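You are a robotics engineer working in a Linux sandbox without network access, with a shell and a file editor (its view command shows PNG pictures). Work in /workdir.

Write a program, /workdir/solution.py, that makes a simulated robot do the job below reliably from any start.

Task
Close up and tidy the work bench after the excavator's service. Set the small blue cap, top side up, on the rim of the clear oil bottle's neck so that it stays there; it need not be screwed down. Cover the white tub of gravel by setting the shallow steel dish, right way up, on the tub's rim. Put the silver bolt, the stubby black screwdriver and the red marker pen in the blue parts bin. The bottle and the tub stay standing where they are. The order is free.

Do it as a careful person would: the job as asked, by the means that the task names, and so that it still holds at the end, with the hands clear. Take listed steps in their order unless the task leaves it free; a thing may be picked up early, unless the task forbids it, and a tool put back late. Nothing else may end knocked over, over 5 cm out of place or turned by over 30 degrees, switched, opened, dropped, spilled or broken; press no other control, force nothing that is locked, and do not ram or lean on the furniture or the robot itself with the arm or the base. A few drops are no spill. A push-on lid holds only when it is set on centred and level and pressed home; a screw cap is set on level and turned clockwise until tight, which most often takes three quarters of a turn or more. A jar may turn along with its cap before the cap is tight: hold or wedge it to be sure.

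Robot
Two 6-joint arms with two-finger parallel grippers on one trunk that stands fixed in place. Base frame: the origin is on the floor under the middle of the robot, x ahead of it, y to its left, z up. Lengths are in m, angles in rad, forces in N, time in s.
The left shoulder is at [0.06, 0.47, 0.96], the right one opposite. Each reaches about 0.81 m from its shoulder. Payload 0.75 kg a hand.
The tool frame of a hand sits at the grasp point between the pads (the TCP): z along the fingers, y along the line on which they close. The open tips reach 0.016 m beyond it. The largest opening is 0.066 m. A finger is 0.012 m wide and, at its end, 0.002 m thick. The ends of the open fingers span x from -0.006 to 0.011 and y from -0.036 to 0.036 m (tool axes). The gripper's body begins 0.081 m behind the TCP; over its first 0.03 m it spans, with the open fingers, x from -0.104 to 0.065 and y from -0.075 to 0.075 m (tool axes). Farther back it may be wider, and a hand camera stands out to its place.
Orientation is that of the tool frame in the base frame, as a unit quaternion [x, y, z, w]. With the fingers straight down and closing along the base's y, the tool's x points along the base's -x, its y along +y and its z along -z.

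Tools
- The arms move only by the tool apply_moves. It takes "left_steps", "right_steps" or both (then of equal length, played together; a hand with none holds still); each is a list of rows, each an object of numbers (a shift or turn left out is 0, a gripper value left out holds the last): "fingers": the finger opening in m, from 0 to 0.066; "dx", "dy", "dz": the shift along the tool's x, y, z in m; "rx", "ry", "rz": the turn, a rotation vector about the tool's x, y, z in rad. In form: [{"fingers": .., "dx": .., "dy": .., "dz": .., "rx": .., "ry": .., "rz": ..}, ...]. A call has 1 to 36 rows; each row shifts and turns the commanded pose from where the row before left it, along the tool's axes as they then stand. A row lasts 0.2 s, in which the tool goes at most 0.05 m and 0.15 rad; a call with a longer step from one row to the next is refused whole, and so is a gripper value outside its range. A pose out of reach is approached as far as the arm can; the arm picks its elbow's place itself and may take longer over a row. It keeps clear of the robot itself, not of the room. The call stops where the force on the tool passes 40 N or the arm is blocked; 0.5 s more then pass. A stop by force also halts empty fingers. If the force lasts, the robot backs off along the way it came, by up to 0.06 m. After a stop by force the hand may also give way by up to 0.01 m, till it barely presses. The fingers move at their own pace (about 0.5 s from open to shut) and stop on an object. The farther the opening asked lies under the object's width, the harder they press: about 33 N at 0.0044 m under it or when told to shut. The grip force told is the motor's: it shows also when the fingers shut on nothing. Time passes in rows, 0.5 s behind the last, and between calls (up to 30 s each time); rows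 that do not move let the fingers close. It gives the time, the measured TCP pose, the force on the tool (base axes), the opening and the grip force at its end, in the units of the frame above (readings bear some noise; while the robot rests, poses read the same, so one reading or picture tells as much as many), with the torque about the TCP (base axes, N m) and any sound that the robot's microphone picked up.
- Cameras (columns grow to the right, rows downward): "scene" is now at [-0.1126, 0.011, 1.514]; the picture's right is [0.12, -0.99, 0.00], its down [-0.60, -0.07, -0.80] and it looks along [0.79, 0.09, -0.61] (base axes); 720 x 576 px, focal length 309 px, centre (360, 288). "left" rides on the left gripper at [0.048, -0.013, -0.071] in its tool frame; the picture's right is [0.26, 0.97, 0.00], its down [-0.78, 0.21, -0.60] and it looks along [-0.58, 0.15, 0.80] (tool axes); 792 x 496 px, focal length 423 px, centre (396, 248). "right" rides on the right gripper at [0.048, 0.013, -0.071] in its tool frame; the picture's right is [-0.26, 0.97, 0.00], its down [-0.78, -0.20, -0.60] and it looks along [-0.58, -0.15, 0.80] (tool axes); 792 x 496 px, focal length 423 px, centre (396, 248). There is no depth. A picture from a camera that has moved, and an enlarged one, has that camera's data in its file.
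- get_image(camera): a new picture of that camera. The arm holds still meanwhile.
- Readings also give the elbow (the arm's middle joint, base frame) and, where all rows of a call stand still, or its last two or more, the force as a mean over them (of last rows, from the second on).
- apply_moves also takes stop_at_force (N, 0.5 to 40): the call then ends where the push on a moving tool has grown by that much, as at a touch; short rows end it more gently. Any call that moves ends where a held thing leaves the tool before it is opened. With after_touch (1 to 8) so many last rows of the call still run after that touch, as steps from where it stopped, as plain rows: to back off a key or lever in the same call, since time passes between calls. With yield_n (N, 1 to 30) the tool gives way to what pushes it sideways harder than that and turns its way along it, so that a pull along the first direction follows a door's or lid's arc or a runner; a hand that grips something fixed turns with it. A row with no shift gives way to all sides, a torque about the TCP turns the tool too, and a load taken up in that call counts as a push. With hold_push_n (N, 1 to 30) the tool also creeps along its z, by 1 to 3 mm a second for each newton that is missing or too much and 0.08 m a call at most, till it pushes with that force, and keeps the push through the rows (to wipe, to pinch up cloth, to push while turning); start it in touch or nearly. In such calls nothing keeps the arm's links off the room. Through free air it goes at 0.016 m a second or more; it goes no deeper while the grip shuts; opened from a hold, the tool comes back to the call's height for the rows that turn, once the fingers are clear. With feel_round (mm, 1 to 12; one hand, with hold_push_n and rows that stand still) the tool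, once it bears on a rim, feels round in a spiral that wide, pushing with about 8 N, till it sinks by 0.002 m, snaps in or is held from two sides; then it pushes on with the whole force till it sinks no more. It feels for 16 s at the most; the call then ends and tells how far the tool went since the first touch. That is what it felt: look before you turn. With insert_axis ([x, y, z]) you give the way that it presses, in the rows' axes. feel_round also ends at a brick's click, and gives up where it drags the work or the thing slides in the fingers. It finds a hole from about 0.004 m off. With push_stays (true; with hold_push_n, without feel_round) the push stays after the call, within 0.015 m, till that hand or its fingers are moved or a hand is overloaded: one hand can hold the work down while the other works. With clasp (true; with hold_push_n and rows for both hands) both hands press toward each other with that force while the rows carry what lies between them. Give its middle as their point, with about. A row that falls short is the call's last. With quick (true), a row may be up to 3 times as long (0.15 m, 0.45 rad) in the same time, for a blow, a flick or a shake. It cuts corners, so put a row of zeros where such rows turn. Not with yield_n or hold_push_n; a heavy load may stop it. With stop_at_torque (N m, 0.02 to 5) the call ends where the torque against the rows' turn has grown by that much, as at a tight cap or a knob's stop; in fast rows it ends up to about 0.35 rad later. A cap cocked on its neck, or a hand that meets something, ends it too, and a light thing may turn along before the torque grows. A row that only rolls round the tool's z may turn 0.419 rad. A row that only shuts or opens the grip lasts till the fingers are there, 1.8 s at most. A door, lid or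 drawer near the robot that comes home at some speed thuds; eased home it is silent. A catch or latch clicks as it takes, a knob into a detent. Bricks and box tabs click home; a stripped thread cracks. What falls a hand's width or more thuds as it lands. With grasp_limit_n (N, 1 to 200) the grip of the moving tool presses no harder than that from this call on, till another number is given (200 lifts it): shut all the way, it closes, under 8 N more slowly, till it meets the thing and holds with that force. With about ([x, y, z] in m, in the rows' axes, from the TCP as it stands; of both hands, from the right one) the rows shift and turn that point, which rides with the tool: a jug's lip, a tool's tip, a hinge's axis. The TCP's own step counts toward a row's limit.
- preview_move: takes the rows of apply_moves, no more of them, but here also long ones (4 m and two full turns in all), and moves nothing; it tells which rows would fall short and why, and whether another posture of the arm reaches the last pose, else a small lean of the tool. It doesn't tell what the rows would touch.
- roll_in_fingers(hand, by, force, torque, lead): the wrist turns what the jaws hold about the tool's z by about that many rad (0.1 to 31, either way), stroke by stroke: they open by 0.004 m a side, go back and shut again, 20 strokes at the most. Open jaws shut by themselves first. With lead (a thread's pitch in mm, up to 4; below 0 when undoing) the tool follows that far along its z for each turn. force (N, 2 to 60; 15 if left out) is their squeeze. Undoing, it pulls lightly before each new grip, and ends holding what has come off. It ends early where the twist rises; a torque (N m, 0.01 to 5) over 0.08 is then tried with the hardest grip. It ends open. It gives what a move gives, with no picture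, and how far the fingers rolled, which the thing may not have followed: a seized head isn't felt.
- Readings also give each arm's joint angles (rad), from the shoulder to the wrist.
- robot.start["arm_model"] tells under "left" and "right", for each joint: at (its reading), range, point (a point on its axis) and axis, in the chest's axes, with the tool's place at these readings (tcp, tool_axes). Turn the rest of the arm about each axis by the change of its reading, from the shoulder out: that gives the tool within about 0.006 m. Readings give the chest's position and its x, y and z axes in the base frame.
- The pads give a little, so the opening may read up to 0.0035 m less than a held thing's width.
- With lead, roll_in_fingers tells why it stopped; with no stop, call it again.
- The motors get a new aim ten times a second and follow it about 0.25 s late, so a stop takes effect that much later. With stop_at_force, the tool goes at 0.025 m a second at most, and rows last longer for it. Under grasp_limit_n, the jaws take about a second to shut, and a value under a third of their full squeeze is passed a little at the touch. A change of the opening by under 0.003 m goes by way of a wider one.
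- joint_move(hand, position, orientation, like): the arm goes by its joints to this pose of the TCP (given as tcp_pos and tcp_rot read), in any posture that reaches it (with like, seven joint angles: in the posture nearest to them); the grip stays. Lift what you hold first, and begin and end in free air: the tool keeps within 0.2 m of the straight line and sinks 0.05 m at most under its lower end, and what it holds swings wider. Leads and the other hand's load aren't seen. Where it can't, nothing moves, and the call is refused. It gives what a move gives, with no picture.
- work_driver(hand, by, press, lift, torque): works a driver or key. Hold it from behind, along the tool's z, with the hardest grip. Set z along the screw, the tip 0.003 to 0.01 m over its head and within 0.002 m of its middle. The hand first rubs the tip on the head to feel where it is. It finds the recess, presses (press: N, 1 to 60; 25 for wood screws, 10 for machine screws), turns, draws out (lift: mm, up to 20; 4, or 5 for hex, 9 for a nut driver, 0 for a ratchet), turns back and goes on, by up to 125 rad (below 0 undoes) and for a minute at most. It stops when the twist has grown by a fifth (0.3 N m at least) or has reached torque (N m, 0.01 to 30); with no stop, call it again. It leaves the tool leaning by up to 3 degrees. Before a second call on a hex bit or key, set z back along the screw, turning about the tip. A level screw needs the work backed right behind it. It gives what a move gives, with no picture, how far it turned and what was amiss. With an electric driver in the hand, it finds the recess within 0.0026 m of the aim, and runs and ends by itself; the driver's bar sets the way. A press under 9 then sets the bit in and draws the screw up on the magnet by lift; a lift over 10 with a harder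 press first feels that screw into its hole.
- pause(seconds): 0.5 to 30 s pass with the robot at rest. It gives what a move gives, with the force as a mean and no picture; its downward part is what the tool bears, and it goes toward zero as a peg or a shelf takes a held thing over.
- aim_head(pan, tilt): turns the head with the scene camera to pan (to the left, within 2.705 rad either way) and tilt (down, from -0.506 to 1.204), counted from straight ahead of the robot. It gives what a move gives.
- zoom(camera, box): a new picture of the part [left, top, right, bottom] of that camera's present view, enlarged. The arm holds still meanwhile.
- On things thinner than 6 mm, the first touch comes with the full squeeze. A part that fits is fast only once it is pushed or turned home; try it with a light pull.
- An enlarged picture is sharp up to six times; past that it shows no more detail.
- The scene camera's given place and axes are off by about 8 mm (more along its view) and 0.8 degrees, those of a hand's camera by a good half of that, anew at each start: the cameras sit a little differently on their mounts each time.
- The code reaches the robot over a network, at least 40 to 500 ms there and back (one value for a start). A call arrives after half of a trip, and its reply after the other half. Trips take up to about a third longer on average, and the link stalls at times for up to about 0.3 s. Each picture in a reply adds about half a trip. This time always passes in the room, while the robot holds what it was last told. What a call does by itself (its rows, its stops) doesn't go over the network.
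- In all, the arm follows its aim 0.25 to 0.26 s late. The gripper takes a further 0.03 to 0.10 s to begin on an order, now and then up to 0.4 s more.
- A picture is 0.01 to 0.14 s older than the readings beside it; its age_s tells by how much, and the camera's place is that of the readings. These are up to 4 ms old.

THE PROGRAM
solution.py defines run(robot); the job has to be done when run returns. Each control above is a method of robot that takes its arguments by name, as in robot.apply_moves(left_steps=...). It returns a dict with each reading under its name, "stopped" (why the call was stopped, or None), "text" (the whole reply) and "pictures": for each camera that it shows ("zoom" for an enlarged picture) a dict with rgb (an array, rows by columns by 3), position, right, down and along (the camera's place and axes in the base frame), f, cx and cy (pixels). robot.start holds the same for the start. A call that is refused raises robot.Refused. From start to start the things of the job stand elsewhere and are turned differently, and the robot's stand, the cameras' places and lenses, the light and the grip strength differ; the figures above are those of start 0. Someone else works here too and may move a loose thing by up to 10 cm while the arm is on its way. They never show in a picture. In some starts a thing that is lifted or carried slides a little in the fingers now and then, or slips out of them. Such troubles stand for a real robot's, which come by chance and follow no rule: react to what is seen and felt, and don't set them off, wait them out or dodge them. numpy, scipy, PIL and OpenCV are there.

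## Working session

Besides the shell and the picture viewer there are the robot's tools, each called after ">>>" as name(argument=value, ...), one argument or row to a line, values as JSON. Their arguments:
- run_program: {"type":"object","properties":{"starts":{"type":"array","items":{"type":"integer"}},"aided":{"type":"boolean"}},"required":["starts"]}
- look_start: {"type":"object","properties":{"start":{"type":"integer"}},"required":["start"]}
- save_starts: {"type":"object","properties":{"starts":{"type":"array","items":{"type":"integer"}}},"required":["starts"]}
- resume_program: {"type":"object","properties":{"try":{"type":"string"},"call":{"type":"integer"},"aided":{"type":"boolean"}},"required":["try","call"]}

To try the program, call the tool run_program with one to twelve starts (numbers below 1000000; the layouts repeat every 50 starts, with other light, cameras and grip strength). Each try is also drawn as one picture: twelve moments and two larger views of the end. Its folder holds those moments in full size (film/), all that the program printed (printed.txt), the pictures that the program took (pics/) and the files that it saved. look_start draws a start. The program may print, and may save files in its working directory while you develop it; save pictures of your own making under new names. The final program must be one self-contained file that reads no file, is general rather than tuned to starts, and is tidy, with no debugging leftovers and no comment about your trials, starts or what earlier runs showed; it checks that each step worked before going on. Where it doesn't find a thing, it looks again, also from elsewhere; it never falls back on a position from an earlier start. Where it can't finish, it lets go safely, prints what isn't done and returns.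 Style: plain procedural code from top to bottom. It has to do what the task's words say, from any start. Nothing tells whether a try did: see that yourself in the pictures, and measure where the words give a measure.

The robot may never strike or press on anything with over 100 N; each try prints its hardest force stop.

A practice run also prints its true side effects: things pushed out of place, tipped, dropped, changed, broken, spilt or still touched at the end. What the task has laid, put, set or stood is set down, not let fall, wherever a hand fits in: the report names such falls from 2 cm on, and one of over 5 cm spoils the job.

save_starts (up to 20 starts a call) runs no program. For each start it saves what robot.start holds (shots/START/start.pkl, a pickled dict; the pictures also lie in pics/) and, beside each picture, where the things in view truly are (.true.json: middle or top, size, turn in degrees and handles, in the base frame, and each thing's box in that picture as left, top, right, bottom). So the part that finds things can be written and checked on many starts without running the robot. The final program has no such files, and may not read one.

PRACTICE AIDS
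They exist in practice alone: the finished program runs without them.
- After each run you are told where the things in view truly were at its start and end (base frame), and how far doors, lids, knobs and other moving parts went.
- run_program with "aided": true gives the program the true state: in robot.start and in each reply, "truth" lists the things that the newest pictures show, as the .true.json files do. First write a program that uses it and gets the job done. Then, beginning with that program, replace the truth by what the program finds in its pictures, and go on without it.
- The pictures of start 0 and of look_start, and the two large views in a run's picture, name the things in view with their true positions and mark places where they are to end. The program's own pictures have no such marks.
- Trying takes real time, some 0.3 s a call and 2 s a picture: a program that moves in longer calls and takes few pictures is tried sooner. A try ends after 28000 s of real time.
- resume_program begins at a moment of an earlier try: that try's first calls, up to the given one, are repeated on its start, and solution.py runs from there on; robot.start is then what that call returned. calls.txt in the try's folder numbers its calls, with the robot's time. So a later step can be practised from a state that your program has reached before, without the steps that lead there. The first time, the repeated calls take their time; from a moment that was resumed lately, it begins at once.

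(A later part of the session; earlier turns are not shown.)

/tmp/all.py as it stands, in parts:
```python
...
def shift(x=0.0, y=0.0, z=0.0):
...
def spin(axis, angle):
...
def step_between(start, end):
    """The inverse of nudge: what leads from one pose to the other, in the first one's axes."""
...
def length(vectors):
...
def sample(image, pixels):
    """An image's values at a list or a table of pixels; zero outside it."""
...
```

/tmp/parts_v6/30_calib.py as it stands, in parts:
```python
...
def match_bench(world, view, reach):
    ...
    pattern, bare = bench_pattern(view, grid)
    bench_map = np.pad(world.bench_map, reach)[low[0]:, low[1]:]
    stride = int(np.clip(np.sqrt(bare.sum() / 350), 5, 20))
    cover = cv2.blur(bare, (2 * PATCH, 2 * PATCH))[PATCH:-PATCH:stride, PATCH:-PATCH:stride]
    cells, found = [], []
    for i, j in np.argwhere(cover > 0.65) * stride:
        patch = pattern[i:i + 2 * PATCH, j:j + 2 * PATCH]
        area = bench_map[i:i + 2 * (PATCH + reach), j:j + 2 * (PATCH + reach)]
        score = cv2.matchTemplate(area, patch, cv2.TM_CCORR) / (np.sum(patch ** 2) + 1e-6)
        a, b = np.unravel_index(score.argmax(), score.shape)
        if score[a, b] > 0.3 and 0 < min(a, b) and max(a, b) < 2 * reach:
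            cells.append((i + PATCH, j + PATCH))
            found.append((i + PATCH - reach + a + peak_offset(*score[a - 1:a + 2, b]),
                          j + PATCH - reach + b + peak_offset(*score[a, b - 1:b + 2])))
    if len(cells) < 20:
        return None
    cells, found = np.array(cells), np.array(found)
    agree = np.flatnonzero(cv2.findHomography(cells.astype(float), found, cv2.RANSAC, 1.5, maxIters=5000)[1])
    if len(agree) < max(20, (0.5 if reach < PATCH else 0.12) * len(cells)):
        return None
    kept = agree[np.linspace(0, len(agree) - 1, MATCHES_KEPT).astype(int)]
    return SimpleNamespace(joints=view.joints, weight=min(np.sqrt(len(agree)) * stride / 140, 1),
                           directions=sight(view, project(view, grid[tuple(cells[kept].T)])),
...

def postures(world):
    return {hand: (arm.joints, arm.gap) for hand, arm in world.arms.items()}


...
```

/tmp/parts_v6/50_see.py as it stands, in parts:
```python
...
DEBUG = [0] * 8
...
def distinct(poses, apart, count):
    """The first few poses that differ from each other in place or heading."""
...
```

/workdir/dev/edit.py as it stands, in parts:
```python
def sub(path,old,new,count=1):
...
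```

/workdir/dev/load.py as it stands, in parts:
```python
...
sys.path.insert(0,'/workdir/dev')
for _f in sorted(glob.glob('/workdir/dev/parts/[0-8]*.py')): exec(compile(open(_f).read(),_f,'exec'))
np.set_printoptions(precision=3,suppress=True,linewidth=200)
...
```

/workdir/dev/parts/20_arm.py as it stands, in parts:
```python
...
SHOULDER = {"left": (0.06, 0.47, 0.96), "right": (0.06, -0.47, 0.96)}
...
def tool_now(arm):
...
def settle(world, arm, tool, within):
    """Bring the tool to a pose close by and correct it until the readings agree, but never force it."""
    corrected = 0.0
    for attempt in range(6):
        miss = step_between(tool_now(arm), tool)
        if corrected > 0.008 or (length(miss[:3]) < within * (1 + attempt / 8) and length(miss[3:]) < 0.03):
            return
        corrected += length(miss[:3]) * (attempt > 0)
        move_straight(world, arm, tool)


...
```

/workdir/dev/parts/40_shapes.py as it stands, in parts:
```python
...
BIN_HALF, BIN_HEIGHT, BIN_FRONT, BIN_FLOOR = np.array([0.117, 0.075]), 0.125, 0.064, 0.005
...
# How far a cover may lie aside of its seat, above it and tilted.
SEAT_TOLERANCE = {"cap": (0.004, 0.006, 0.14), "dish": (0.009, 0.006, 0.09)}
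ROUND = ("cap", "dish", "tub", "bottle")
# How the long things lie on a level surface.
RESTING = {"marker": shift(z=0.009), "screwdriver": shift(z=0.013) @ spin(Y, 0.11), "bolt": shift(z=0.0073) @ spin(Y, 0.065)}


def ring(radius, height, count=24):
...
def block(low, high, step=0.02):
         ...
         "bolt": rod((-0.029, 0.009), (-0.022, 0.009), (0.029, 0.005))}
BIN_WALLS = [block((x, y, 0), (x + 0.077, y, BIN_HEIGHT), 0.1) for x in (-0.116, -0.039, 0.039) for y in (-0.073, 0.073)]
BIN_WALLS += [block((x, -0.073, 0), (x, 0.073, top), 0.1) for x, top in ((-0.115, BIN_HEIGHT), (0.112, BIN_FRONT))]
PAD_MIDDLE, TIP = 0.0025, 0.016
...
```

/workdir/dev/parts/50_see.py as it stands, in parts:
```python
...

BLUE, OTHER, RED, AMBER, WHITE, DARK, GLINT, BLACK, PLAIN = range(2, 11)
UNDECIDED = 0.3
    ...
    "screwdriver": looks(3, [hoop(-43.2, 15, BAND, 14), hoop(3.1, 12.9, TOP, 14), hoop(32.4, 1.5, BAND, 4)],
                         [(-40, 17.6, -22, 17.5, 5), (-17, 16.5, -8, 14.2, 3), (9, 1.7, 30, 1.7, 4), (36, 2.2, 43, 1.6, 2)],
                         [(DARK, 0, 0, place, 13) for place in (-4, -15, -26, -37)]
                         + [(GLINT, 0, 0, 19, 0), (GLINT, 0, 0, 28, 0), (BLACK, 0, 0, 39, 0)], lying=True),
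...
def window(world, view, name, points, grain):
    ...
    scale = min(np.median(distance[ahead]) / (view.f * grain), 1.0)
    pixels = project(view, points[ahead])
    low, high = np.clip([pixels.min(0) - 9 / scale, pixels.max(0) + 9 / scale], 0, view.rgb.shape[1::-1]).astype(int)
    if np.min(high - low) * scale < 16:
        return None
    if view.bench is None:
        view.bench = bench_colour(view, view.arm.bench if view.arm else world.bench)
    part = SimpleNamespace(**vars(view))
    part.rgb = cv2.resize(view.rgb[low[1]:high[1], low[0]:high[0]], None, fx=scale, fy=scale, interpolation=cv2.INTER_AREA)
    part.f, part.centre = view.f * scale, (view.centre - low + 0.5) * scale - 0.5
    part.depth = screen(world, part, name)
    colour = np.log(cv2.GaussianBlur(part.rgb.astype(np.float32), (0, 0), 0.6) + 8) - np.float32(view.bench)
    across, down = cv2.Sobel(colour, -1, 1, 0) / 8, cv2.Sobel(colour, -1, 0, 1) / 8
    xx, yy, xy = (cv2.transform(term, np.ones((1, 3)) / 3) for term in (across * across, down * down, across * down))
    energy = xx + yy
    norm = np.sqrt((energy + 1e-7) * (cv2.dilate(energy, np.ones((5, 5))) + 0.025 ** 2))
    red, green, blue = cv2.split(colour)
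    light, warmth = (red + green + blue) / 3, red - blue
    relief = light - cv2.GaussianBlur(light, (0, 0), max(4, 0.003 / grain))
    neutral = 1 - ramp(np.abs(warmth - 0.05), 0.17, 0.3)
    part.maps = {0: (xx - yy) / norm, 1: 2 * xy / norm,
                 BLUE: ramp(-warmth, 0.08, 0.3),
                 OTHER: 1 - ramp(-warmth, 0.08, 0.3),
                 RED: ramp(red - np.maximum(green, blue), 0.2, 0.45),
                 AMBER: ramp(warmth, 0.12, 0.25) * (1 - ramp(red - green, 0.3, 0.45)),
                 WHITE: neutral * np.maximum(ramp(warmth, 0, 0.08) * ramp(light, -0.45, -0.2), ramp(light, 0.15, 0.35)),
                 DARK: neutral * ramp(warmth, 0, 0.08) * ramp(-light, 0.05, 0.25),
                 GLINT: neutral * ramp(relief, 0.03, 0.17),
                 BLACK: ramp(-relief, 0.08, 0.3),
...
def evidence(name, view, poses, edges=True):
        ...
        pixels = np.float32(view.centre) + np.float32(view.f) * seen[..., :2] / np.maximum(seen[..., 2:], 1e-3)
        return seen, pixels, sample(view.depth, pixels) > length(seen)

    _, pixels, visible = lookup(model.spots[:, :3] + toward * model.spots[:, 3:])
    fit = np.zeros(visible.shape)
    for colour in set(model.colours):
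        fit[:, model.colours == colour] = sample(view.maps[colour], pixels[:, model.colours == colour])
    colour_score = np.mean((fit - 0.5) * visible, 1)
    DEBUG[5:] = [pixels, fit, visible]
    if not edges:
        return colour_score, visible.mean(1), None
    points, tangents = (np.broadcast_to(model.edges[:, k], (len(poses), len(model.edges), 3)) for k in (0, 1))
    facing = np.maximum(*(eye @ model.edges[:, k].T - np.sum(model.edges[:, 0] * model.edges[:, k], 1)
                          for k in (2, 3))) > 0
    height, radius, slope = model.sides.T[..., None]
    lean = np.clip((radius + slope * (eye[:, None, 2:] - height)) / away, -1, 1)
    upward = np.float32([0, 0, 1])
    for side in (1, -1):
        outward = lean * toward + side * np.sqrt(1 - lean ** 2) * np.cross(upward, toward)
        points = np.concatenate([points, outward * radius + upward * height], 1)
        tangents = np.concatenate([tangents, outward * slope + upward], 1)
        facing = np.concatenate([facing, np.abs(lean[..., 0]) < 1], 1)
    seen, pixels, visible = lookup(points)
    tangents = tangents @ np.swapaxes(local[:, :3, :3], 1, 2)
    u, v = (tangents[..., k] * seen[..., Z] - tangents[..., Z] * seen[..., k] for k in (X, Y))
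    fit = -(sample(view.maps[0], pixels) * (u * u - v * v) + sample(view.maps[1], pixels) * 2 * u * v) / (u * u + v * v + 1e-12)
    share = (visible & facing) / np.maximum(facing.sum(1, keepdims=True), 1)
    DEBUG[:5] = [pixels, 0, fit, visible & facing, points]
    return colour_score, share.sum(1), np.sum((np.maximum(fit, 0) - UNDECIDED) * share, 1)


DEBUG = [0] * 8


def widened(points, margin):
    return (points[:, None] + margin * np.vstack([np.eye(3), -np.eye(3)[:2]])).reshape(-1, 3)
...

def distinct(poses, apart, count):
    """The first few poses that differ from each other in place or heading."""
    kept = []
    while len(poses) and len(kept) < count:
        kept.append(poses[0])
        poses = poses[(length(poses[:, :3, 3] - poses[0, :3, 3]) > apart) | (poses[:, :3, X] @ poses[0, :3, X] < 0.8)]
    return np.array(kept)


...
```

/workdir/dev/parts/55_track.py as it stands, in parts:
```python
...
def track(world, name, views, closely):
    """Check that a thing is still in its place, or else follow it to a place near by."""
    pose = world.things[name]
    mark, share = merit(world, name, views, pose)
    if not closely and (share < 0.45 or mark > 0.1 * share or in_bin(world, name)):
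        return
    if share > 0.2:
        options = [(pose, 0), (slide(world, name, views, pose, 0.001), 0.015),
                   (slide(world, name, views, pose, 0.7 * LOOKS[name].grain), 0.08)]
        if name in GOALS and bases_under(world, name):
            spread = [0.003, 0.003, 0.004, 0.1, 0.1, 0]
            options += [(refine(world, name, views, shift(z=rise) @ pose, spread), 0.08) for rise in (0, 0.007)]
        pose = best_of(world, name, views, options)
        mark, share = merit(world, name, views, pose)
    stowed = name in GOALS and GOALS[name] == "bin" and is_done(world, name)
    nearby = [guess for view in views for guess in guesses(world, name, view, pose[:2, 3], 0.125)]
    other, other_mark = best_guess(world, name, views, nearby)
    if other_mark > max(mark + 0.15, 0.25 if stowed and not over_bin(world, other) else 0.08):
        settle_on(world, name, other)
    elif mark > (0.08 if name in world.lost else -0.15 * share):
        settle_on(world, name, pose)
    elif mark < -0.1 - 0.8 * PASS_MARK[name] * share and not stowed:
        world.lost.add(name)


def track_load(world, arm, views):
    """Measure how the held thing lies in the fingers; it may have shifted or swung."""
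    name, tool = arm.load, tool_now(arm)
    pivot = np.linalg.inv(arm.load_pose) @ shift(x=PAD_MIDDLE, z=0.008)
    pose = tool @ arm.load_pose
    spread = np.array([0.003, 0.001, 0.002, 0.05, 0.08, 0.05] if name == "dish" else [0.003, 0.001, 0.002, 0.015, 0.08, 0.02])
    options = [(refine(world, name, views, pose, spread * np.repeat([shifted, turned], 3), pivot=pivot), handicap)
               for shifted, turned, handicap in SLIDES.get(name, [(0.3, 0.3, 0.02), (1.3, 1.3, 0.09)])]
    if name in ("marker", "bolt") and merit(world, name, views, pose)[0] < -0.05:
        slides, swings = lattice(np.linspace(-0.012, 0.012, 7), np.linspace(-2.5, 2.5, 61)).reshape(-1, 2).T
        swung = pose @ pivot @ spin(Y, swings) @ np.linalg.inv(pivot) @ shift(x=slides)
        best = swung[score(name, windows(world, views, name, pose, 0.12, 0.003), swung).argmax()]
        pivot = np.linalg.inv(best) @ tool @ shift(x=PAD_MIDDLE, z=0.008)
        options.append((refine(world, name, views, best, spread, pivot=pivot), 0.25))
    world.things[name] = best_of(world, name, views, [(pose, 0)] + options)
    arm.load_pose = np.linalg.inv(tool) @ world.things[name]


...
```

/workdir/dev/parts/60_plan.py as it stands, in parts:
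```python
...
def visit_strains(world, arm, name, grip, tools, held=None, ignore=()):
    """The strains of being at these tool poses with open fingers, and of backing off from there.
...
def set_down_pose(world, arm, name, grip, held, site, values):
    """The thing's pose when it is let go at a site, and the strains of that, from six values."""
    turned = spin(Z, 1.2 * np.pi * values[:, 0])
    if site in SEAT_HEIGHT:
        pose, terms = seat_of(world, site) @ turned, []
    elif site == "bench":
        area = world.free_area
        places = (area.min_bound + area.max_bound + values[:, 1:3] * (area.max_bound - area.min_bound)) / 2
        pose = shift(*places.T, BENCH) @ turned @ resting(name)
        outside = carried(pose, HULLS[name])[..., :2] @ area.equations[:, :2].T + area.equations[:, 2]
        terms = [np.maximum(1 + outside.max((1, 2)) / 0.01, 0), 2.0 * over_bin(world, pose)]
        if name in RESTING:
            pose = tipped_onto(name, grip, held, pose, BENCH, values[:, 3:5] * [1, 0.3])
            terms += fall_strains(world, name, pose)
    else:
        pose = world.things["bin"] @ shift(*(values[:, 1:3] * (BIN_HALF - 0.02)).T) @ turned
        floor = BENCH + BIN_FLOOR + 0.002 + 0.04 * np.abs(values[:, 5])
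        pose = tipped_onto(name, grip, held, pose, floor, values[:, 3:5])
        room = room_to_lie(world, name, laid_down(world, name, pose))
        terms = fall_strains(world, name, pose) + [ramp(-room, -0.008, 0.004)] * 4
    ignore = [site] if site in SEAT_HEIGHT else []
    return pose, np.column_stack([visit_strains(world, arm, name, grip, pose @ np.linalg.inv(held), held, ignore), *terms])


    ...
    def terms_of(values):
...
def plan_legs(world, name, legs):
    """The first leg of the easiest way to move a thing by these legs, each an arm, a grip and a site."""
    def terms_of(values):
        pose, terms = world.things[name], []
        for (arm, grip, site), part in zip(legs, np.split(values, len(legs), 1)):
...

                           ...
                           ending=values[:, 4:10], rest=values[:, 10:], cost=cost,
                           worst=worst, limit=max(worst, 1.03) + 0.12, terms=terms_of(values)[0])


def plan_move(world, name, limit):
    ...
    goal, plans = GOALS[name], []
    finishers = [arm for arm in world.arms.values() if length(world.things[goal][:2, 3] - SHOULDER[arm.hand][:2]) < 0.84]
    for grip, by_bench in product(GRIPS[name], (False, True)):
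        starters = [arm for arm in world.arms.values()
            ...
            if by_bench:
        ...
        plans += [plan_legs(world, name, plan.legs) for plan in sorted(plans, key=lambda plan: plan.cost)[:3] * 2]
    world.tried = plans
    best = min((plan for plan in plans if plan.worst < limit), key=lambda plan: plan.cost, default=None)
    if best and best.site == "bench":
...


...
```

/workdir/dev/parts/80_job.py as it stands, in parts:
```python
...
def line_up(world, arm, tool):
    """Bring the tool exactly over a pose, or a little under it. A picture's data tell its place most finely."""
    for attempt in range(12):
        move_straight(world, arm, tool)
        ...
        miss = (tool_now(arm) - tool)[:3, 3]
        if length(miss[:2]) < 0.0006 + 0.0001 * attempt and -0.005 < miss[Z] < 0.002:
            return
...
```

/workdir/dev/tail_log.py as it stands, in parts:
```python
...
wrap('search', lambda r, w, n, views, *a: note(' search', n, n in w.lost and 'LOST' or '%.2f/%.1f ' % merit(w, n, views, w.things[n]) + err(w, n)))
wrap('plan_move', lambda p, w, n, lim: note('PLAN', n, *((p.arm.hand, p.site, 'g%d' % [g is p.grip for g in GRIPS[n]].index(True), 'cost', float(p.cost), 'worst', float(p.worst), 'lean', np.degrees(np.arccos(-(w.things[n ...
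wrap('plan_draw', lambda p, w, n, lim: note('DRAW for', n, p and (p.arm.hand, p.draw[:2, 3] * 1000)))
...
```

```bash
cd /workdir/dev; python - <<'EOF'
from edit import *
P='parts/'
sub(P+'40_shapes.py','''RESTING = {"marker": shift(z=0.009), "screwdriver": shift(z=0.013) @ spin(Y, 0.11), "bolt": shift(z=0.0073) @ spin(Y, 0.065)}''',
'''RESTING = {"marker": shift(z=0.009),
           "screwdriver": shift(z=0.013) @ spin(Y, 0.11),
           "bolt": shift(z=0.0073) @ spin(Y, 0.065)}''')
sub(P+'40_shapes.py','''BIN_WALLS = [block((x, y, 0), (x + 0.077, y, BIN_HEIGHT), 0.1) for x in (-0.116, -0.039, 0.039) for y in (-0.073, 0.073)]''',
'''BIN_WALLS = [block((x, y, 0), (x + 0.077, y, BIN_HEIGHT), 0.1)
             for x in (-0.116, -0.039, 0.039) for y in (-0.073, 0.073)]''')
sub(P+'40_shapes.py','"cap": (0.004, 0.006, 0.14)','"cap": (0.005, 0.006, 0.14)')
sub(P+'50_see.py','''                         [(-40, 17.6, -22, 17.5, 5), (-17, 16.5, -8, 14.2, 3), (9, 1.7, 30, 1.7, 4), (36, 2.2, 43, 1.6, 2)],''',
'''                         [(-40, 17.6, -22, 17.5, 5), (-17, 16.5, -8, 14.2, 3), (9, 1.7, 30, 1.7, 4),
                          (36, 2.2, 43, 1.6, 2)],''')
sub(P+'50_see.py','''    part.rgb = cv2.resize(view.rgb[low[1]:high[1], low[0]:high[0]], None, fx=scale, fy=scale, interpolation=cv2.INTER_AREA)''',
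'''    cut = view.rgb[low[1]:high[1], low[0]:high[0]]
    part.rgb = cv2.resize(cut, None, fx=scale, fy=scale, interpolation=cv2.INTER_AREA)''')
sub(P+'50_see.py','''    fit = -(sample(view.maps[0], pixels) * (u * u - v * v) + sample(view.maps[1], pixels) * 2 * u * v) / (u * u + v * v + 1e-12)''',
'''    fit = sample(view.maps[EDGE_COS], pixels) * (v * v - u * u) - sample(view.maps[EDGE_SIN], pixels) * 2 * u * v
    fit /= u * u + v * v + 1e-12''')
sub(P+'50_see.py','''BLUE, OTHER, RED, AMBER, WHITE, DARK, GLINT, BLACK, PLAIN = range(2, 11)''',
'''# The maps made of a picture: two of the edges, by twice their angle, and one for each colour.
EDGE_COS, EDGE_SIN, BLUE, OTHER, RED, AMBER, WHITE, DARK, GLINT, BLACK, PLAIN = range(11)''')
sub(P+'50_see.py','{0: (xx - yy) / norm, 1: 2 * xy / norm,','{EDGE_COS: (xx - yy) / norm,\n                 EDGE_SIN: 2 * xy / norm,')
sub(P+'50_see.py','    DEBUG[5:] = [pixels, fit, visible]\n','')
sub(P+'50_see.py','    DEBUG[:5] = [pixels, 0, fit, visible & facing, points]\n','')
sub(P+'50_see.py','DEBUG = [0] * 8\n\n\n','')
sub(P+'50_see.py','def distinct(poses, apart, count)','def distinct(poses, spacing, count)')
sub(P+'50_see.py','''        poses = poses[(length(poses[:, :3, 3] - poses[0, :3, 3]) > apart) | (poses[:, :3, X] @ poses[0, :3, X] < 0.8)]''',
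'''        elsewhere = length(poses[:, :3, 3] - poses[0, :3, 3]) > spacing
        poses = poses[elsewhere | (poses[:, :3, X] @ poses[0, :3, X] < 0.8)]''')
sub(P+'55_track.py','''    spread = np.array([0.003, 0.001, 0.002, 0.05, 0.08, 0.05] if name == "dish" else [0.003, 0.001, 0.002, 0.015, 0.08, 0.02])''',
'''    spread = np.r_[0.003, 0.001, 0.002, (0.05, 0.08, 0.05) if name == "dish" else (0.015, 0.08, 0.02)]''')
sub(P+'55_track.py','shift(z=rise) @ pose, spread), 0.08) for rise in (0, 0.007)]','shift(z=lift) @ pose, spread), 0.08) for lift in (0, 0.007)]')
sub(P+'60_plan.py','''    return pose, np.column_stack([visit_strains(world, arm, name, grip, pose @ np.linalg.inv(held), held, ignore), *terms])''',
'''    visit = visit_strains(world, arm, name, grip, pose @ np.linalg.inv(held), held, ignore)
    return pose, np.column_stack([visit, *terms])''')
sub(P+'60_plan.py','''    finishers = [arm for arm in world.arms.values() if length(world.things[goal][:2, 3] - SHOULDER[arm.hand][:2]) < 0.84]''',
'''    finishers = [arm for arm in world.arms.values()
                 if length(world.things[goal][:2, 3] - SHOULDER[arm.hand][:2]) < 0.84]''')
sub(P+'60_plan.py','    world.tried = plans\n','')
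sub(P+'60_plan.py',', limit=max(worst, 1.03) + 0.12, terms=terms_of(values)[0])',', limit=max(worst, 1.03) + 0.12)')
sub(P+'20_arm.py','''    for attempt in range(6):
        miss = step_between(tool_now(arm), tool)
        if corrected > 0.008 or (length(miss[:3]) < within * (1 + attempt / 8) and length(miss[3:]) < 0.03):
            return
        corrected += length(miss[:3]) * (attempt > 0)''','''    for moves in range(6):
        miss = step_between(tool_now(arm), tool)
        if corrected > 0.008 or (length(miss[:3]) < within * (1 + moves / 8) and length(miss[3:]) < 0.03):
            return
        corrected += length(miss[:3]) * (moves > 0)''')
sub(P+'80_job.py','for attempt in range(12):','for moves in range(12):')
sub(P+'80_job.py','0.0001 * attempt','0.0001 * moves')
s=open(P+'30_calib.py').read()
a=s.index('        score = cv2.matchTemplate'); b=s.index('    if len(cells) < 20')
s=s[:a]+s[a:b].replace('score','match')+s[b:]
s=s.replace('def postures(world):','def arm_states(world):').replace('postures(world)','arm_states(world)')
open(P+'30_calib.py','w').write(s)
sub('tail_log.py',"else ('NONE', sorted((round(float(q.worst), 2), round(float(q.cost), 1), int(q.terms.argmax())) for q in w.tried)[:4]))))","else ('NONE',))))")
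sub('load.py',"exec(compile(open(_f).read(),_f,'exec'))","exec(compile(open(_f).read().replace('    if not edges:\\n','    DEBUG[5:] = [pixels, fit, visible]\\n    if not edges:\\n').replace('    return colour_score, share.sum(1)','    DEBUG[:5] = [pixels, 0, fit, visible & facing, points]\\n    return colour_score, share.sum(1)'),_f,'exec'))\nDEBUG=[0]*8")
EOF
awk 'length>120{print FILENAME": "FNR": "length}' parts/*.py; grep -n 'postures' parts/*.py; sed -n '/^def match_bench/,/^def calibrate/p' parts/30_calib.py | grep -n match; ./build.sh log; timeout 100 python find2.py '028_start102' 0; grep -n "postures(" *.py | head
```

```text
parts/30_calib.py:156:    view.arm, view.postures, view.pose = arm, arm_states(world), hand_camera(arm, view.joints)
parts/30_calib.py:164:    view.postures, view.pose = arm_states(world), scene_camera(world)
parts/50_see.py:87:    for hand, (joints, gap) in view.postures.items():
parts/70_move.py:76:def tour(world, postures):
parts/70_move.py:77:    """Pictures from both hands in these postures, headed by one of the whole bench from the head."""
parts/70_move.py:80:        for joints in postures * MIRROR[arm.hand]:
parts/80_job.py:181:    for postures in (SURVEY[1::2], SURVEY[::2]):
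parts/80_job.py:183:            views = tour(world, postures) + views[1:]
1:def match_bench(world, view, reach):
16:        match = cv2.matchTemplate(area, patch, cv2.TM_CCORR) / (np.sum(patch ** 2) + 1e-6)
17:        a, b = np.unravel_index(match.argmax(), match.shape)
18:        if match[a, b] > 0.3 and 0 < min(a, b) and max(a, b) < 2 * reach:
20:            found.append((i + PATCH - reach + a + peak_offset(*match[a - 1:a + 2, b]),
21:                          j + PATCH - reach + b + peak_offset(*match[a, b - 1:b + 2])))
1666 ../solution.py
start102 |bin 0.19  0.28 |tub 0.35  0.48 |dish 0.20  0.27 |bott 0.11  0.20 |cap 0.25  0.22 |mark 0.29  0.35 |scre 0.25  0.32 |bolt 0.23  0.28  err [1. 0. 1. 2. 1. 3. 1. 0.]
```

>>> run_program(
  starts=[166,178,180,182,171,173,175,179,177,183,238,152],
  aided=true,
)

```text
start 166: the program ran to its end; ended at 563 s after 252 calls; force stops 0; side effects: none; picture: runs/039_start166/film.png
truly, at the start (base frame, m): lid middle [0.54, -0.35, 0.908], turned -90.0 degrees; bottle of hydraulic oil middle [0.405, -0.115, 0.994], turned 167.0 degrees; steel parts dish middle [0.624, 0.118, 0.921], turned -170.0 degrees; tub of model gravel middle [0.599, -0.163, 0.943], turned -54.0 degrees; marker pen middle [0.517, 0.497, 0.909], turned 30.0 degrees; parts bin middle [0.555, 0.298, 0.962], turned -91.0 degrees; stubby screwdriver middle [0.371, 0.17, 0.916], turned 98.0 degrees; bolt middle [0.46, 0.086, 0.909], turned -7.0 degrees
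truly, at the end (base frame, m): lid middle [0.405, -0.115, 1.086], turned -117.0 degrees; bottle of hydraulic oil middle [0.405, -0.115, 0.994], turned 167.0 degrees; steel parts dish middle [0.6, -0.161, 0.996], turned 166.0 degrees; tub of model gravel middle [0.599, -0.163, 0.943], turned -54.0 degrees; marker pen middle [0.546, 0.298, 0.913], turned 107.0 degrees; parts bin middle [0.555, 0.298, 0.962], turned -91.0 degrees; stubby screwdriver middle [0.499, 0.291, 0.92], turned 86.0 degrees; bolt middle [0.583, 0.323, 0.913], turned 78.0 degrees; left bench drawer middle [0.518, 0.365, 0.789], slid to 0.0 (shut 0.0, open 0.34)
truly, parts that move: left bench drawer slides from 0 (shut) to 340 (open) mm: 0 at the start, 0 to 0 on the way, 0 at the end; kitchen scale tare button slides from 0 (shut) to 2 (open) mm: -0 at the start, -0 to -0 on the way, -0 at the end; right bench drawer slides from 0 (shut) to 340 (open) mm: 0 at the start, 0 to 0 on the way, 0 at the end; charger start key slides from 0 (shut) to 2 (open) mm: -0 at the start, -0 to -0 on the way, -0 at the end; oil flow dial turns from -120 (shut) to 120 (open) degrees: 0 at the start, 0 to 0 on the way, 0 at the end; right stick turns from 0 (shut) to 25 (open) degrees: 0 at the start, 0 to 0 on the way, 0 at the end; right stick sideways turns from 0 (shut) to 25 (open) degrees: -0 at the start, -0 to -0 on the way, -0 at the end; left stick sideways turns from 0 (shut) to 25 (open) degrees: -0 at the start, -0 to -0 on the way, -0 at the end
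[252 t=559 c=129] end: real 1163 views 111

start 178: the program ran to its end; ended at 495 s after 247 calls; force stops 0; side effects: none; picture: runs/039_start178/film.png
truly, at the start (base frame, m): lid middle [0.59, -0.4, 0.908], turned -90.0 degrees; bottle of hydraulic oil middle [0.522, -0.261, 0.994], turned 150.0 degrees; steel parts dish middle [0.65, 0.067, 0.921], turned -70.0 degrees; tub of model gravel middle [0.576, -0.13, 0.943], turned 81.0 degrees; marker pen middle [0.587, 0.486, 0.909], turned -81.0 degrees; parts bin middle [0.626, 0.273, 0.962], turned 84.0 degrees; stubby screwdriver middle [0.51, 0.101, 0.916], turned -109.0 degrees; bolt middle [0.462, -0.051, 0.909], turned 7.0 degrees
truly, at the end (base frame, m): lid middle [0.522, -0.261, 1.086], turned -115.0 degrees; bottle of hydraulic oil middle [0.522, -0.261, 0.994], turned 150.0 degrees; steel parts dish middle [0.579, -0.13, 0.996], turned -134.0 degrees; tub of model gravel middle [0.576, -0.13, 0.943], turned 81.0 degrees; parts bin middle [0.626, 0.273, 0.962], turned 84.0 degrees; stubby screwdriver middle [0.674, 0.26, 0.92], turned -97.0 degrees
truly, parts that move: kitchen scale tare button slides from 0 (shut) to 2 (open) mm: -0 at the start, -0 to -0 on the way, -0 at the end; left bench drawer slides from 0 (shut) to 340 (open) mm: 0 at the start, 0 to 0 on the way, 0 at the end; right bench drawer slides from 0 (shut) to 340 (open) mm: 0 at the start, 0 to 0 on the way, 0 at the end; charger start key slides from 0 (shut) to 2 (open) mm: -0 at the start, -0 to -0 on the way, -0 at the end; oil flow dial turns from -120 (shut) to 120 (open) degrees: 0 at the start, 0 to 0 on the way, 0 at the end; transmitter power switch slides from -12 (shut)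 to 0 (open) mm: -0 at the start, -0 to -0 on the way, -0 at the end; right stick turns from 0 (shut) to 25 (open) degrees: 0 at the start, 0 to 0 on the way, 0 at the end; right stick sideways turns from 0 (shut) to 25 (open) degrees: -0 at the start, -0 to -0 on the way, -0 at the end
[105 t=237 c=91] Setback: the bolt is not between the fingers.
[111 t=248 c=95] Setback: the bolt has to be gripped in another way.
[247 t=494 c=151] end: real 1133 views 110

start 180: the program ran to its end; ended at 631 s after 331 calls; force stops 0; side effects: none; picture: runs/039_start180/film.png
truly, at the start (base frame, m): lid middle [0.54, -0.35, 0.908], turned -90.0 degrees; bottle of hydraulic oil middle [0.45, -0.316, 0.994], turned 3.0 degrees; steel parts dish middle [0.618, 0.119, 0.921], turned 169.0 degrees; tub of model gravel middle [0.554, -0.156, 0.943], turned -153.0 degrees; marker pen middle [0.461, 0.521, 0.909], turned 175.0 degrees; parts bin middle [0.587, 0.328, 0.962], turned 90.0 degrees; stubby screwdriver middle [0.446, 0.177, 0.916], turned -179.0 degrees; bolt middle [0.416, 0.102, 0.909], turned -52.0 degrees; kitchen scale tare button middle [0.634, 0.505, 0.919], slid to -0.0 (shut 0.0, open 0.002); left bench drawer middle [0.518, 0.365, 0.789], slid to 0.0 (shut 0.0, open 0.34)
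truly, at the end (base frame, m): lid middle [0.45, -0.316, 1.086], turned 114.0 degrees; bottle of hydraulic oil middle [0.45, -0.316, 0.994], turned 3.0 degrees; steel parts dish middle [0.555, -0.154, 0.996], turned 134.0 degrees; tub of model gravel middle [0.554, -0.156, 0.943], turned -153.0 degrees; parts bin middle [0.587, 0.328, 0.962], turned 90.0 degrees; stubby screwdriver middle [0.62, 0.321, 0.92], turned 92.0 degrees; left bench drawer middle [0.518, 0.365, 0.789], slid to 0.0 (shut 0.0, open 0.34)
truly, parts that move: kitchen scale tare button slides from 0 (shut) to 2 (open) mm: -0 at the start, -0 to -0 on the way, -0 at the end; left bench drawer slides from 0 (shut) to 340 (open) mm: 0 at the start, 0 to 0 on the way, 0 at the end; right bench drawer slides from 0 (shut) to 340 (open) mm: 0 at the start, 0 to 0 on the way, 0 at the end; oil flow dial turns from -120 (shut) to 120 (open) degrees: 0 at the start, 0 to 0 on the way, 0 at the end; charger start key slides from 0 (shut) to 2 (open) mm: -0 at the start, -0 to -0 on the way, -0 at the end; transmitter power switch slides from -12 (shut) to 0 (open) mm: -0 at the start, -0 to -0 on the way, -0 at the end; right stick turns from 0 (shut) to 25 (open) degrees: 0 at the start, 0 to 0 on the way, 0 at the end; right stick sideways turns from 0 (shut) to 25 (open) degrees: -0 at the start, -0 to -0 on the way, -0 at the end
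[117 t=237 c=68] Setback: the left arm was stopped: stopped in row 10 (left hand): the held thing left the tool; the commanded pose is now the measured one.
[227 t=448 c=114] Setback: the right arm was stopped: stopped in row 8 (right hand): the held thing left the tool; the commanded pose is now the measured one.
[331 t=630 c=145] end: real 1285 views 136

start 182: the program ran to its end; ended at 432 s after 227 calls; force stops 0; side effects: none; picture: runs/039_start182/film.png
truly, at the start (base frame, m): lid middle [0.59, -0.4, 0.908], turned -90.0 degrees; bottle of hydraulic oil middle [0.489, -0.346, 0.994], turned 156.0 degrees; steel parts dish middle [0.68, 0.07, 0.921], turned 76.0 degrees; tub of model gravel middle [0.542, -0.146, 0.943], turned -1.0 degrees; marker pen middle [0.52, 0.47, 0.909], turned -16.0 degrees; parts bin middle [0.521, 0.301, 0.962], turned 69.0 degrees; stubby screwdriver middle [0.426, 0.097, 0.916], turned -101.0 degrees; bolt middle [0.482, -0.013, 0.909], turned 43.0 degrees
truly, at the end (base frame, m): lid middle [0.489, -0.346, 1.086], turned 149.0 degrees; bottle of hydraulic oil middle [0.489, -0.346, 0.994], turned 157.0 degrees; steel parts dish middle [0.544, -0.146, 0.996], turned 12.0 degrees; tub of model gravel middle [0.542, -0.146, 0.943], turned -1.0 degrees; marker pen middle [0.519, 0.302, 0.913], turned -91.0 degrees; parts bin middle [0.521, 0.301, 0.962], turned 69.0 degrees; stubby screwdriver middle [0.565, 0.291, 0.92], turned -120.0 degrees
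truly, parts that move: kitchen scale tare button slides from 0 (shut) to 2 (open) mm: -0 at the start, -0 to -0 on the way, -0 at the end; left bench drawer slides from 0 (shut) to 340 (open) mm: 0 at the start, 0 to 0 on the way, 0 at the end; charger start key slides from 0 (shut) to 2 (open) mm: -0 at the start, -0 to -0 on the way, -0 at the end; right bench drawer slides from 0 (shut) to 340 (open) mm: 0 at the start, 0 to 0 on the way, 0 at the end; oil flow dial turns from -120 (shut) to 120 (open) degrees: 0 at the start, 0 to 0 on the way, 0 at the end; right stick turns from 0 (shut) to 25 (open) degrees: 0 at the start, 0 to 0 on the way, 0 at the end; right stick sideways turns from 0 (shut) to 25 (open) degrees: -0 at the start, -0 to -0 on the way, -0 at the end; right track lever turns from 0 (shut) to 25 (open) degrees: 0 at the start, 0 to 0 on the way, 0 at the end
[227 t=431 c=125] end: real 1001 views 105

start 171: the program ran to its end; ended at 488 s after 239 calls; force stops 0; side effects: none; picture: runs/039_start171/film.png
truly, at the start (base frame, m): lid middle [0.54, -0.4, 0.908], turned -90.0 degrees; bottle of hydraulic oil middle [0.504, -0.307, 0.994], turned 34.0 degrees; steel parts dish middle [0.62, 0.06, 0.921], turned -90.0 degrees; tub of model gravel middle [0.422, -0.161, 0.943], turned -34.0 degrees; marker pen middle [0.446, 0.43, 0.909], turned 75.0 degrees; parts bin middle [0.57, 0.247, 0.962], turned 100.0 degrees; stubby screwdriver middle [0.393, 0.191, 0.916], turned -70.0 degrees; bolt middle [0.41, -0.014, 0.909], turned 19.0 degrees; kitchen scale tare button middle [0.634, 0.455, 0.919], slid to -0.0 (shut 0.0, open 0.002)
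truly, at the end (base frame, m): lid middle [0.504, -0.307, 1.086], turned -146.0 degrees; bottle of hydraulic oil middle [0.504, -0.307, 0.994], turned 34.0 degrees; steel parts dish middle [0.423, -0.161, 0.996], turned -123.0 degrees; tub of model gravel middle [0.422, -0.161, 0.943], turned -34.0 degrees; marker pen middle [0.58, 0.248, 0.913], turned -107.0 degrees; parts bin middle [0.57, 0.247, 0.962], turned 100.0 degrees; bolt middle [0.615, 0.232, 0.913], turned 100.0 degrees
truly, parts that move: kitchen scale tare button slides from 0 (shut) to 2 (open) mm: -0 at the start, -0 to -0 on the way, -0 at the end; left bench drawer slides from 0 (shut) to 340 (open) mm: 0 at the start, 0 to 0 on the way, 0 at the end; charger start key slides from 0 (shut) to 2 (open) mm: -0 at the start, -0 to -0 on the way, -0 at the end; right bench drawer slides from 0 (shut) to 340 (open) mm: 0 at the start, 0 to 0 on the way, 0 at the end; oil flow dial turns from -120 (shut) to 120 (open) degrees: 0 at the start, 0 to 0 on the way, 0 at the end; right stick sideways turns from 0 (shut) to 25 (open) degrees: -0 at the start, -0 to -0 on the way, -0 at the end; left stick sideways turns from 0 (shut) to 25 (open) degrees: -0 at the start, -0 to -0 on the way, -0 at the end; transmitter power switch slides from -12 (shut) to 0 (open) mm: -0 at the start, -0 to -0 on the way, -0 at the end
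[239 t=485 c=119] end: real 1060 views 108

start 173: the program ran to its end; ended at 517 s after 224 calls; force stops 0; side effects: none; picture: runs/039_start173/film.png
truly, at the start (base frame, m): lid middle [0.54, -0.35, 0.908], turned -90.0 degrees; bottle of hydraulic oil middle [0.562, -0.236, 0.994], turned 161.0 degrees; steel parts dish middle [0.615, 0.114, 0.921], turned -22.0 degrees; tub of model gravel middle [0.549, -0.078, 0.943], turned 27.0 degrees; marker pen middle [0.499, 0.546, 0.909], turned 173.0 degrees; parts bin middle [0.584, 0.34, 0.962], turned 82.0 degrees; stubby screwdriver middle [0.422, 0.153, 0.916], turned 176.0 degrees; bolt middle [0.4, 0.072, 0.909], turned -79.0 degrees; kitchen scale tare button middle [0.634, 0.505, 0.919], slid to -0.0 (shut 0.0, open 0.002); left bench drawer middle [0.518, 0.365, 0.789], slid to 0.0 (shut 0.0, open 0.34)
truly, at the end (base frame, m): lid middle [0.562, -0.236, 1.086], turned -119.0 degrees; bottle of hydraulic oil middle [0.562, -0.236, 0.994], turned 161.0 degrees; steel parts dish middle [0.551, -0.078, 0.996], turned -65.0 degrees; tub of model gravel middle [0.549, -0.078, 0.943], turned 27.0 degrees; parts bin middle [0.584, 0.34, 0.962], turned 82.0 degrees; left bench drawer middle [0.518, 0.365, 0.789], slid to 0.0 (shut 0.0, open 0.34)
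truly, parts that move: kitchen scale tare button slides from 0 (shut) to 2 (open) mm: -0 at the start, -0 to -0 on the way, -0 at the end; left bench drawer slides from 0 (shut) to 340 (open) mm: 0 at the start, 0 to 0 on the way, 0 at the end; right bench drawer slides from 0 (shut) to 340 (open) mm: 0 at the start, 0 to 0 on the way, 0 at the end; charger start key slides from 0 (shut) to 2 (open) mm: -0 at the start, -0 to -0 on the way, -0 at the end; oil flow dial turns from -120 (shut) to 120 (open) degrees: 0 at the start, 0 to 0 on the way, 0 at the end; right stick turns from 0 (shut) to 25 (open) degrees: 0 at the start, 0 to 0 on the way, 0 at the end; right stick sideways turns from 0 (shut) to 25 (open) degrees: -0 at the start, -0 to -0 on the way, -0 at the end; right track lever turns from 0 (shut) to 25 (open) degrees: 0 at the start, 0 to 0 on the way, 0 at the end
[224 t=513 c=113] end: real 1060 views 101

start 175: the program ran to its end; ended at 443 s after 228 calls; force stops 0; side effects: none; picture: runs/039_start175/film.png
truly, at the start (base frame, m): lid middle [0.54, -0.4, 0.908], turned -90.0 degrees; bottle of hydraulic oil middle [0.473, -0.257, 0.994], turned 169.0 degrees; steel parts dish middle [0.645, 0.069, 0.921], turned -176.0 degrees; tub of model gravel middle [0.591, -0.223, 0.943], turned -6.0 degrees; marker pen middle [0.417, 0.486, 0.909], turned -123.0 degrees; parts bin middle [0.53, 0.292, 0.962], turned -96.0 degrees; stubby screwdriver middle [0.505, 0.085, 0.916], turned -139.0 degrees; bolt middle [0.371, -0.006, 0.909], turned 130.0 degrees; kitchen scale tare button middle [0.634, 0.455, 0.919], slid to -0.0 (shut 0.0, open 0.002)
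truly, at the end (base frame, m): lid middle [0.473, -0.257, 1.086], turned -150.0 degrees; bottle of hydraulic oil middle [0.473, -0.257, 0.994], turned 169.0 degrees; steel parts dish middle [0.594, -0.224, 0.996], turned -173.0 degrees; tub of model gravel middle [0.591, -0.223, 0.943], turned -6.0 degrees; marker pen middle [0.504, 0.294, 0.913], turned -81.0 degrees; parts bin middle [0.53, 0.292, 0.962], turned -96.0 degrees; stubby screwdriver middle [0.554, 0.296, 0.92], turned -101.0 degrees
truly, parts that move: kitchen scale tare button slides from 0 (shut) to 2 (open) mm: -0 at the start, -0 to -0 on the way, -0 at the end; left bench drawer slides from 0 (shut) to 340 (open) mm: 0 at the start, 0 to 0 on the way, 0 at the end; charger start key slides from 0 (shut) to 2 (open) mm: -0 at the start, -0 to -0 on the way, -0 at the end; right bench drawer slides from 0 (shut) to 340 (open) mm: 0 at the start, 0 to 0 on the way, 0 at the end; oil flow dial turns from -120 (shut) to 120 (open) degrees: 0 at the start, 0 to 0 on the way, 0 at the end; transmitter power switch slides from -12 (shut) to 0 (open) mm: -0 at the start, -0 to -0 on the way, -0 at the end; right stick turns from 0 (shut) to 25 (open) degrees: 0 at the start, 0 to 0 on the way, 0 at the end; right stick sideways turns from 0 (shut) to 25 (open) degrees: -0 at the start, -0 to -0 on the way, -0 at the end
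[228 t=441 c=102] end: real 957 views 103

start 179: the program ran to its end; ended at 659 s after 336 calls; force stops 0; side effects: none; picture: runs/039_start179/film.png
truly, at the start (base frame, m): lid middle [0.54, -0.4, 0.908], turned -90.0 degrees; bottle of hydraulic oil middle [0.447, -0.356, 0.994], turned 113.0 degrees; steel parts dish middle [0.62, 0.06, 0.921], turned -90.0 degrees; tub of model gravel middle [0.594, -0.213, 0.943], turned 115.0 degrees; marker pen middle [0.456, 0.46, 0.909], turned -67.0 degrees; parts bin middle [0.604, 0.263, 0.962], turned -100.0 degrees; stubby screwdriver middle [0.385, 0.152, 0.916], turned 178.0 degrees; bolt middle [0.412, 0.014, 0.909], turned 59.0 degrees; kitchen scale tare button middle [0.634, 0.455, 0.919], slid to -0.0 (shut 0.0, open 0.002)
truly, at the end (base frame, m): lid middle [0.447, -0.356, 1.086], turned -154.0 degrees; bottle of hydraulic oil middle [0.447, -0.356, 0.994], turned 113.0 degrees; steel parts dish middle [0.593, -0.211, 0.996], turned -153.0 degrees; tub of model gravel middle [0.594, -0.213, 0.943], turned 115.0 degrees; marker pen middle [0.602, 0.259, 0.914], turned 34.0 degrees; parts bin middle [0.604, 0.263, 0.962], turned -100.0 degrees; stubby screwdriver middle [0.566, 0.28, 0.92], turned -121.0 degrees; bolt middle [0.391, 0.051, 0.906], turned -155.0 degrees
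truly, parts that move: kitchen scale tare button slides from 0 (shut) to 2 (open) mm: -0 at the start, -0 to -0 on the way, -0 at the end; left bench drawer slides from 0 (shut) to 340 (open) mm: 0 at the start, 0 to 0 on the way, 0 at the end; right bench drawer slides from 0 (shut) to 340 (open) mm: 0 at the start, 0 to 0 on the way, 0 at the end; charger start key slides from 0 (shut) to 2 (open) mm: -0 at the start, -0 to -0 on the way, -0 at the end; oil flow dial turns from -120 (shut) to 120 (open) degrees: 0 at the start, 0 to 0 on the way, 0 at the end; transmitter power switch slides from -12 (shut) to 0 (open) mm: -0 at the start, -0 to -0 on the way, -0 at the end; right stick turns from 0 (shut) to 25 (open) degrees: 0 at the start, 0 to 0 on the way, 0 at the end; right stick sideways turns from 0 (shut) to 25 (open) degrees: -0 at the start, -0 to -0 on the way, -0 at the end
[120 t=235 c=60] Setback: the left arm was stopped: stopped in row 13 (left hand): the held thing left the tool; the commanded pose is now the measured one.
[336 t=658 c=218] Not done: the bolt is not in the bin.
[336 t=658 c=218] end: real 1425 views 131

start 177: the program ran to its end; ended at 649 s after 309 calls; force stops 0; side effects: none; picture: runs/039_start177/film.png
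truly, at the start (base frame, m): lid middle [0.54, -0.4, 0.908], turned -90.0 degrees; bottle of hydraulic oil middle [0.487, -0.28, 0.994], turned -47.0 degrees; steel parts dish middle [0.62, 0.06, 0.921], turned -90.0 degrees; tub of model gravel middle [0.603, -0.145, 0.943], turned -100.0 degrees; marker pen middle [0.513, 0.451, 0.909], turned 171.0 degrees; parts bin middle [0.478, 0.274, 0.962], turned 117.0 degrees; stubby screwdriver middle [0.481, 0.117, 0.916], turned -1.0 degrees; bolt middle [0.465, 0.051, 0.909], turned 111.0 degrees; kitchen scale tare button middle [0.634, 0.455, 0.919], slid to -0.0 (shut 0.0, open 0.002)
truly, at the end (base frame, m): lid middle [0.487, -0.28, 1.086], turned 173.0 degrees; bottle of hydraulic oil middle [0.487, -0.28, 0.994], turned -47.0 degrees; steel parts dish middle [0.603, -0.146, 0.996], turned -139.0 degrees; tub of model gravel middle [0.603, -0.145, 0.943], turned -100.0 degrees; marker pen middle [0.468, 0.272, 0.914], turned 159.0 degrees; parts bin middle [0.478, 0.274, 0.962], turned 116.0 degrees; stubby screwdriver middle [0.528, 0.317, 0.921], turned 101.0 degrees
truly, parts that move: kitchen scale tare button slides from 0 (shut) to 2 (open) mm: -0 at the start, -0 to -0 on the way, -0 at the end; left bench drawer slides from 0 (shut) to 340 (open) mm: 0 at the start, 0 to 0 on the way, 0 at the end; charger start key slides from 0 (shut) to 2 (open) mm: -0 at the start, -0 to -0 on the way, -0 at the end; right bench drawer slides from 0 (shut) to 340 (open) mm: 0 at the start, 0 to 0 on the way, 0 at the end; oil flow dial turns from -120 (shut) to 120 (open) degrees: 0 at the start, 0 to 0 on the way, 0 at the end; right stick turns from 0 (shut) to 25 (open) degrees: 0 at the start, 0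 to 0 on the way, 0 at the end; right stick sideways turns from 0 (shut) to 25 (open) degrees: -0 at the start, -0 to -0 on the way, -0 at the end; left stick turns from 0 (shut) to 25 (open) degrees: 0 at the start, 0 to 0 on the way, 0 at the end
[48 t=119 c=34] Setback: the marker is not where it was expected.
[309 t=647 c=139] end: real 1284 views 131

start 183: the program ran to its end; ended at 525 s after 250 calls; force stops 0; side effects: none; picture: runs/039_start183/film.png
truly, at the start (base frame, m): lid middle [0.54, -0.4, 0.908], turned -90.0 degrees; bottle of hydraulic oil middle [0.495, -0.218, 0.994], turned 172.0 degrees; steel parts dish middle [0.62, 0.06, 0.921], turned -90.0 degrees; tub of model gravel middle [0.54, -0.1, 0.943], turned -90.0 degrees; marker pen middle [0.489, 0.442, 0.909], turned -124.0 degrees; parts bin middle [0.624, 0.252, 0.962], turned 91.0 degrees; stubby screwdriver middle [0.482, 0.1, 0.916], turned -112.0 degrees; bolt middle [0.438, -0.067, 0.909], turned -136.0 degrees; kitchen scale tare button middle [0.634, 0.455, 0.919], slid to -0.0 (shut 0.0, open 0.002)
truly, at the end (base frame, m): lid middle [0.495, -0.218, 1.086], turned -171.0 degrees; bottle of hydraulic oil middle [0.495, -0.218, 0.994], turned 172.0 degrees; steel parts dish middle [0.541, -0.099, 0.996], turned -132.0 degrees; tub of model gravel middle [0.54, -0.1, 0.943], turned -90.0 degrees; marker pen middle [0.64, 0.255, 0.913], turned -121.0 degrees; parts bin middle [0.624, 0.252, 0.962], turned 91.0 degrees; bolt middle [0.704, 0.227, 0.912], turned -73.0 degrees
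truly, parts that move: kitchen scale tare button slides from 0 (shut) to 2 (open) mm: -0 at the start, -0 to -0 on the way, -0 at the end; left bench drawer slides from 0 (shut) to 340 (open) mm: 0 at the start, 0 to 0 on the way, 0 at the end; charger start key slides from 0 (shut) to 2 (open) mm: -0 at the start, -0 to -0 on the way, -0 at the end; right bench drawer slides from 0 (shut) to 340 (open) mm: 0 at the start, 0 to 0 on the way, 0 at the end; oil flow dial turns from -120 (shut) to 120 (open) degrees: 0 at the start, 0 to 0 on the way, 0 at the end; right stick sideways turns from 0 (shut) to 25 (open) degrees: -0 at the start, -0 to -0 on the way, -0 at the end; left stick turns from 0 (shut) to 25 (open) degrees: 0 at the start, 0 to 0 on the way, 0 at the end; left stick sideways turns from 0 (shut) to 25 (open) degrees: -0 at the start, -0 to -0 on the way, -0 at the end
[250 t=524 c=199] end: real 1241 views 113

start 238: the program ran to its end; ended at 486 s after 236 calls; force stops 0; side effects: none; picture: runs/039_start238/film.png
truly, at the start (base frame, m): lid middle [0.59, -0.35, 0.908], turned -90.0 degrees; bottle of hydraulic oil middle [0.676, -0.28, 0.994], turned -9.0 degrees; steel parts dish middle [0.67, 0.11, 0.921], turned -90.0 degrees; tub of model gravel middle [0.497, -0.117, 0.943], turned -102.0 degrees; marker pen middle [0.539, 0.505, 0.909], turned -5.0 degrees; parts bin middle [0.674, 0.333, 0.962], turned 112.0 degrees; stubby screwdriver middle [0.45, 0.284, 0.916], turned -64.0 degrees; bolt middle [0.52, 0.082, 0.909], turned 21.0 degrees
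truly, at the end (base frame, m): lid middle [0.676, -0.28, 1.086], turned -59.0 degrees; bottle of hydraulic oil middle [0.676, -0.28, 0.994], turned -9.0 degrees; steel parts dish middle [0.501, -0.119, 0.996], turned -111.0 degrees; tub of model gravel middle [0.497, -0.117, 0.943], turned -102.0 degrees; parts bin middle [0.674, 0.333, 0.962], turned 111.0 degrees
truly, parts that move: kitchen scale tare button slides from 0 (shut) to 2 (open) mm: -0 at the start, -0 to -0 on the way, -0 at the end; left bench drawer slides from 0 (shut) to 340 (open) mm: 0 at the start, 0 to 0 on the way, 0 at the end; right bench drawer slides from 0 (shut) to 340 (open) mm: 0 at the start, 0 to 0 on the way, 0 at the end; charger start key slides from 0 (shut) to 2 (open) mm: -0 at the start, -0 to -0 on the way, -0 at the end; right stick sideways turns from 0 (shut) to 25 (open) degrees: -0 at the start, -0 to -0 on the way, -0 at the end; left stick sideways turns from 0 (shut) to 25 (open) degrees: -0 at the start, -0 to -0 on the way, -0 at the end; oil flow dial turns from -120 (shut) to 120 (open) degrees: 0 at the start, 0 to 0 on the way, 0 at the end; transmitter power switch slides from -12 (shut) to 0 (open) mm: -0 at the start, -0 to -0 on the way, -0 at the end
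[236 t=484 c=172] end: real 1125 views 107

start 152: the program ran to its end; ended at 595 s after 260 calls; force stops 0; side effects: none; picture: runs/039_start152/film.png
truly, at the start (base frame, m): lid middle [0.54, -0.5, 0.908], turned -90.0 degrees; bottle of hydraulic oil middle [0.405, -0.352, 0.994], turned -82.0 degrees; steel parts dish middle [0.62, -0.04, 0.921], turned -90.0 degrees; tub of model gravel middle [0.515, -0.214, 0.943], turned 100.0 degrees; marker pen middle [0.381, 0.328, 0.909], turned -110.0 degrees; parts bin middle [0.67, 0.18, 0.962], turned -5.0 degrees; stubby screwdriver middle [0.423, 0.043, 0.916], turned 178.0 degrees; bolt middle [0.401, -0.139, 0.909], turned 128.0 degrees; kitchen scale tare button middle [0.634, 0.355, 0.919], slid to -0.0 (shut 0.0, open 0.002)
truly, at the end (base frame, m): lid middle [0.405, -0.352, 1.086], turned 164.0 degrees; bottle of hydraulic oil middle [0.405, -0.352, 0.994], turned -82.0 degrees; steel parts dish middle [0.52, -0.215, 0.996], turned -122.0 degrees; tub of model gravel middle [0.515, -0.214, 0.943], turned 100.0 degrees; parts bin middle [0.645, 0.196, 0.962], turned -3.0 degrees; bolt middle [0.683, 0.217, 0.912], turned 175.0 degrees; right bench drawer middle [0.518, -0.37, 0.789], slid to 0.0 (shut 0.0, open 0.34)
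truly, parts that move: kitchen scale tare button slides from 0 (shut) to 2 (open) mm: -0 at the start, -0 to -0 on the way, -0 at the end; right bench drawer slides from 0 (shut) to 340 (open) mm: 0 at the start, 0 to 0 on the way, 0 at the end; left bench drawer slides from 0 (shut) to 340 (open) mm: 0 at the start, 0 to 0 on the way, 0 at the end; charger start key slides from 0 (shut) to 2 (open) mm: -0 at the start, -0 to -0 on the way, -0 at the end; oil flow dial turns from -120 (shut) to 120 (open) degrees: 0 at the start, 0 to 0 on the way, 0 at the end; right stick turns from 0 (shut) to 25 (open) degrees: 0 at the start, 0 to 0 on the way, 0 at the end; right stick sideways turns from 0 (shut) to 25 (open) degrees: -0 at the start, -0 to -0 on the way, -0 at the end
[71 t=189 c=80] Setback: the marker is not where it was expected.
[260 t=592 c=183] end: real 1255 views 111
```

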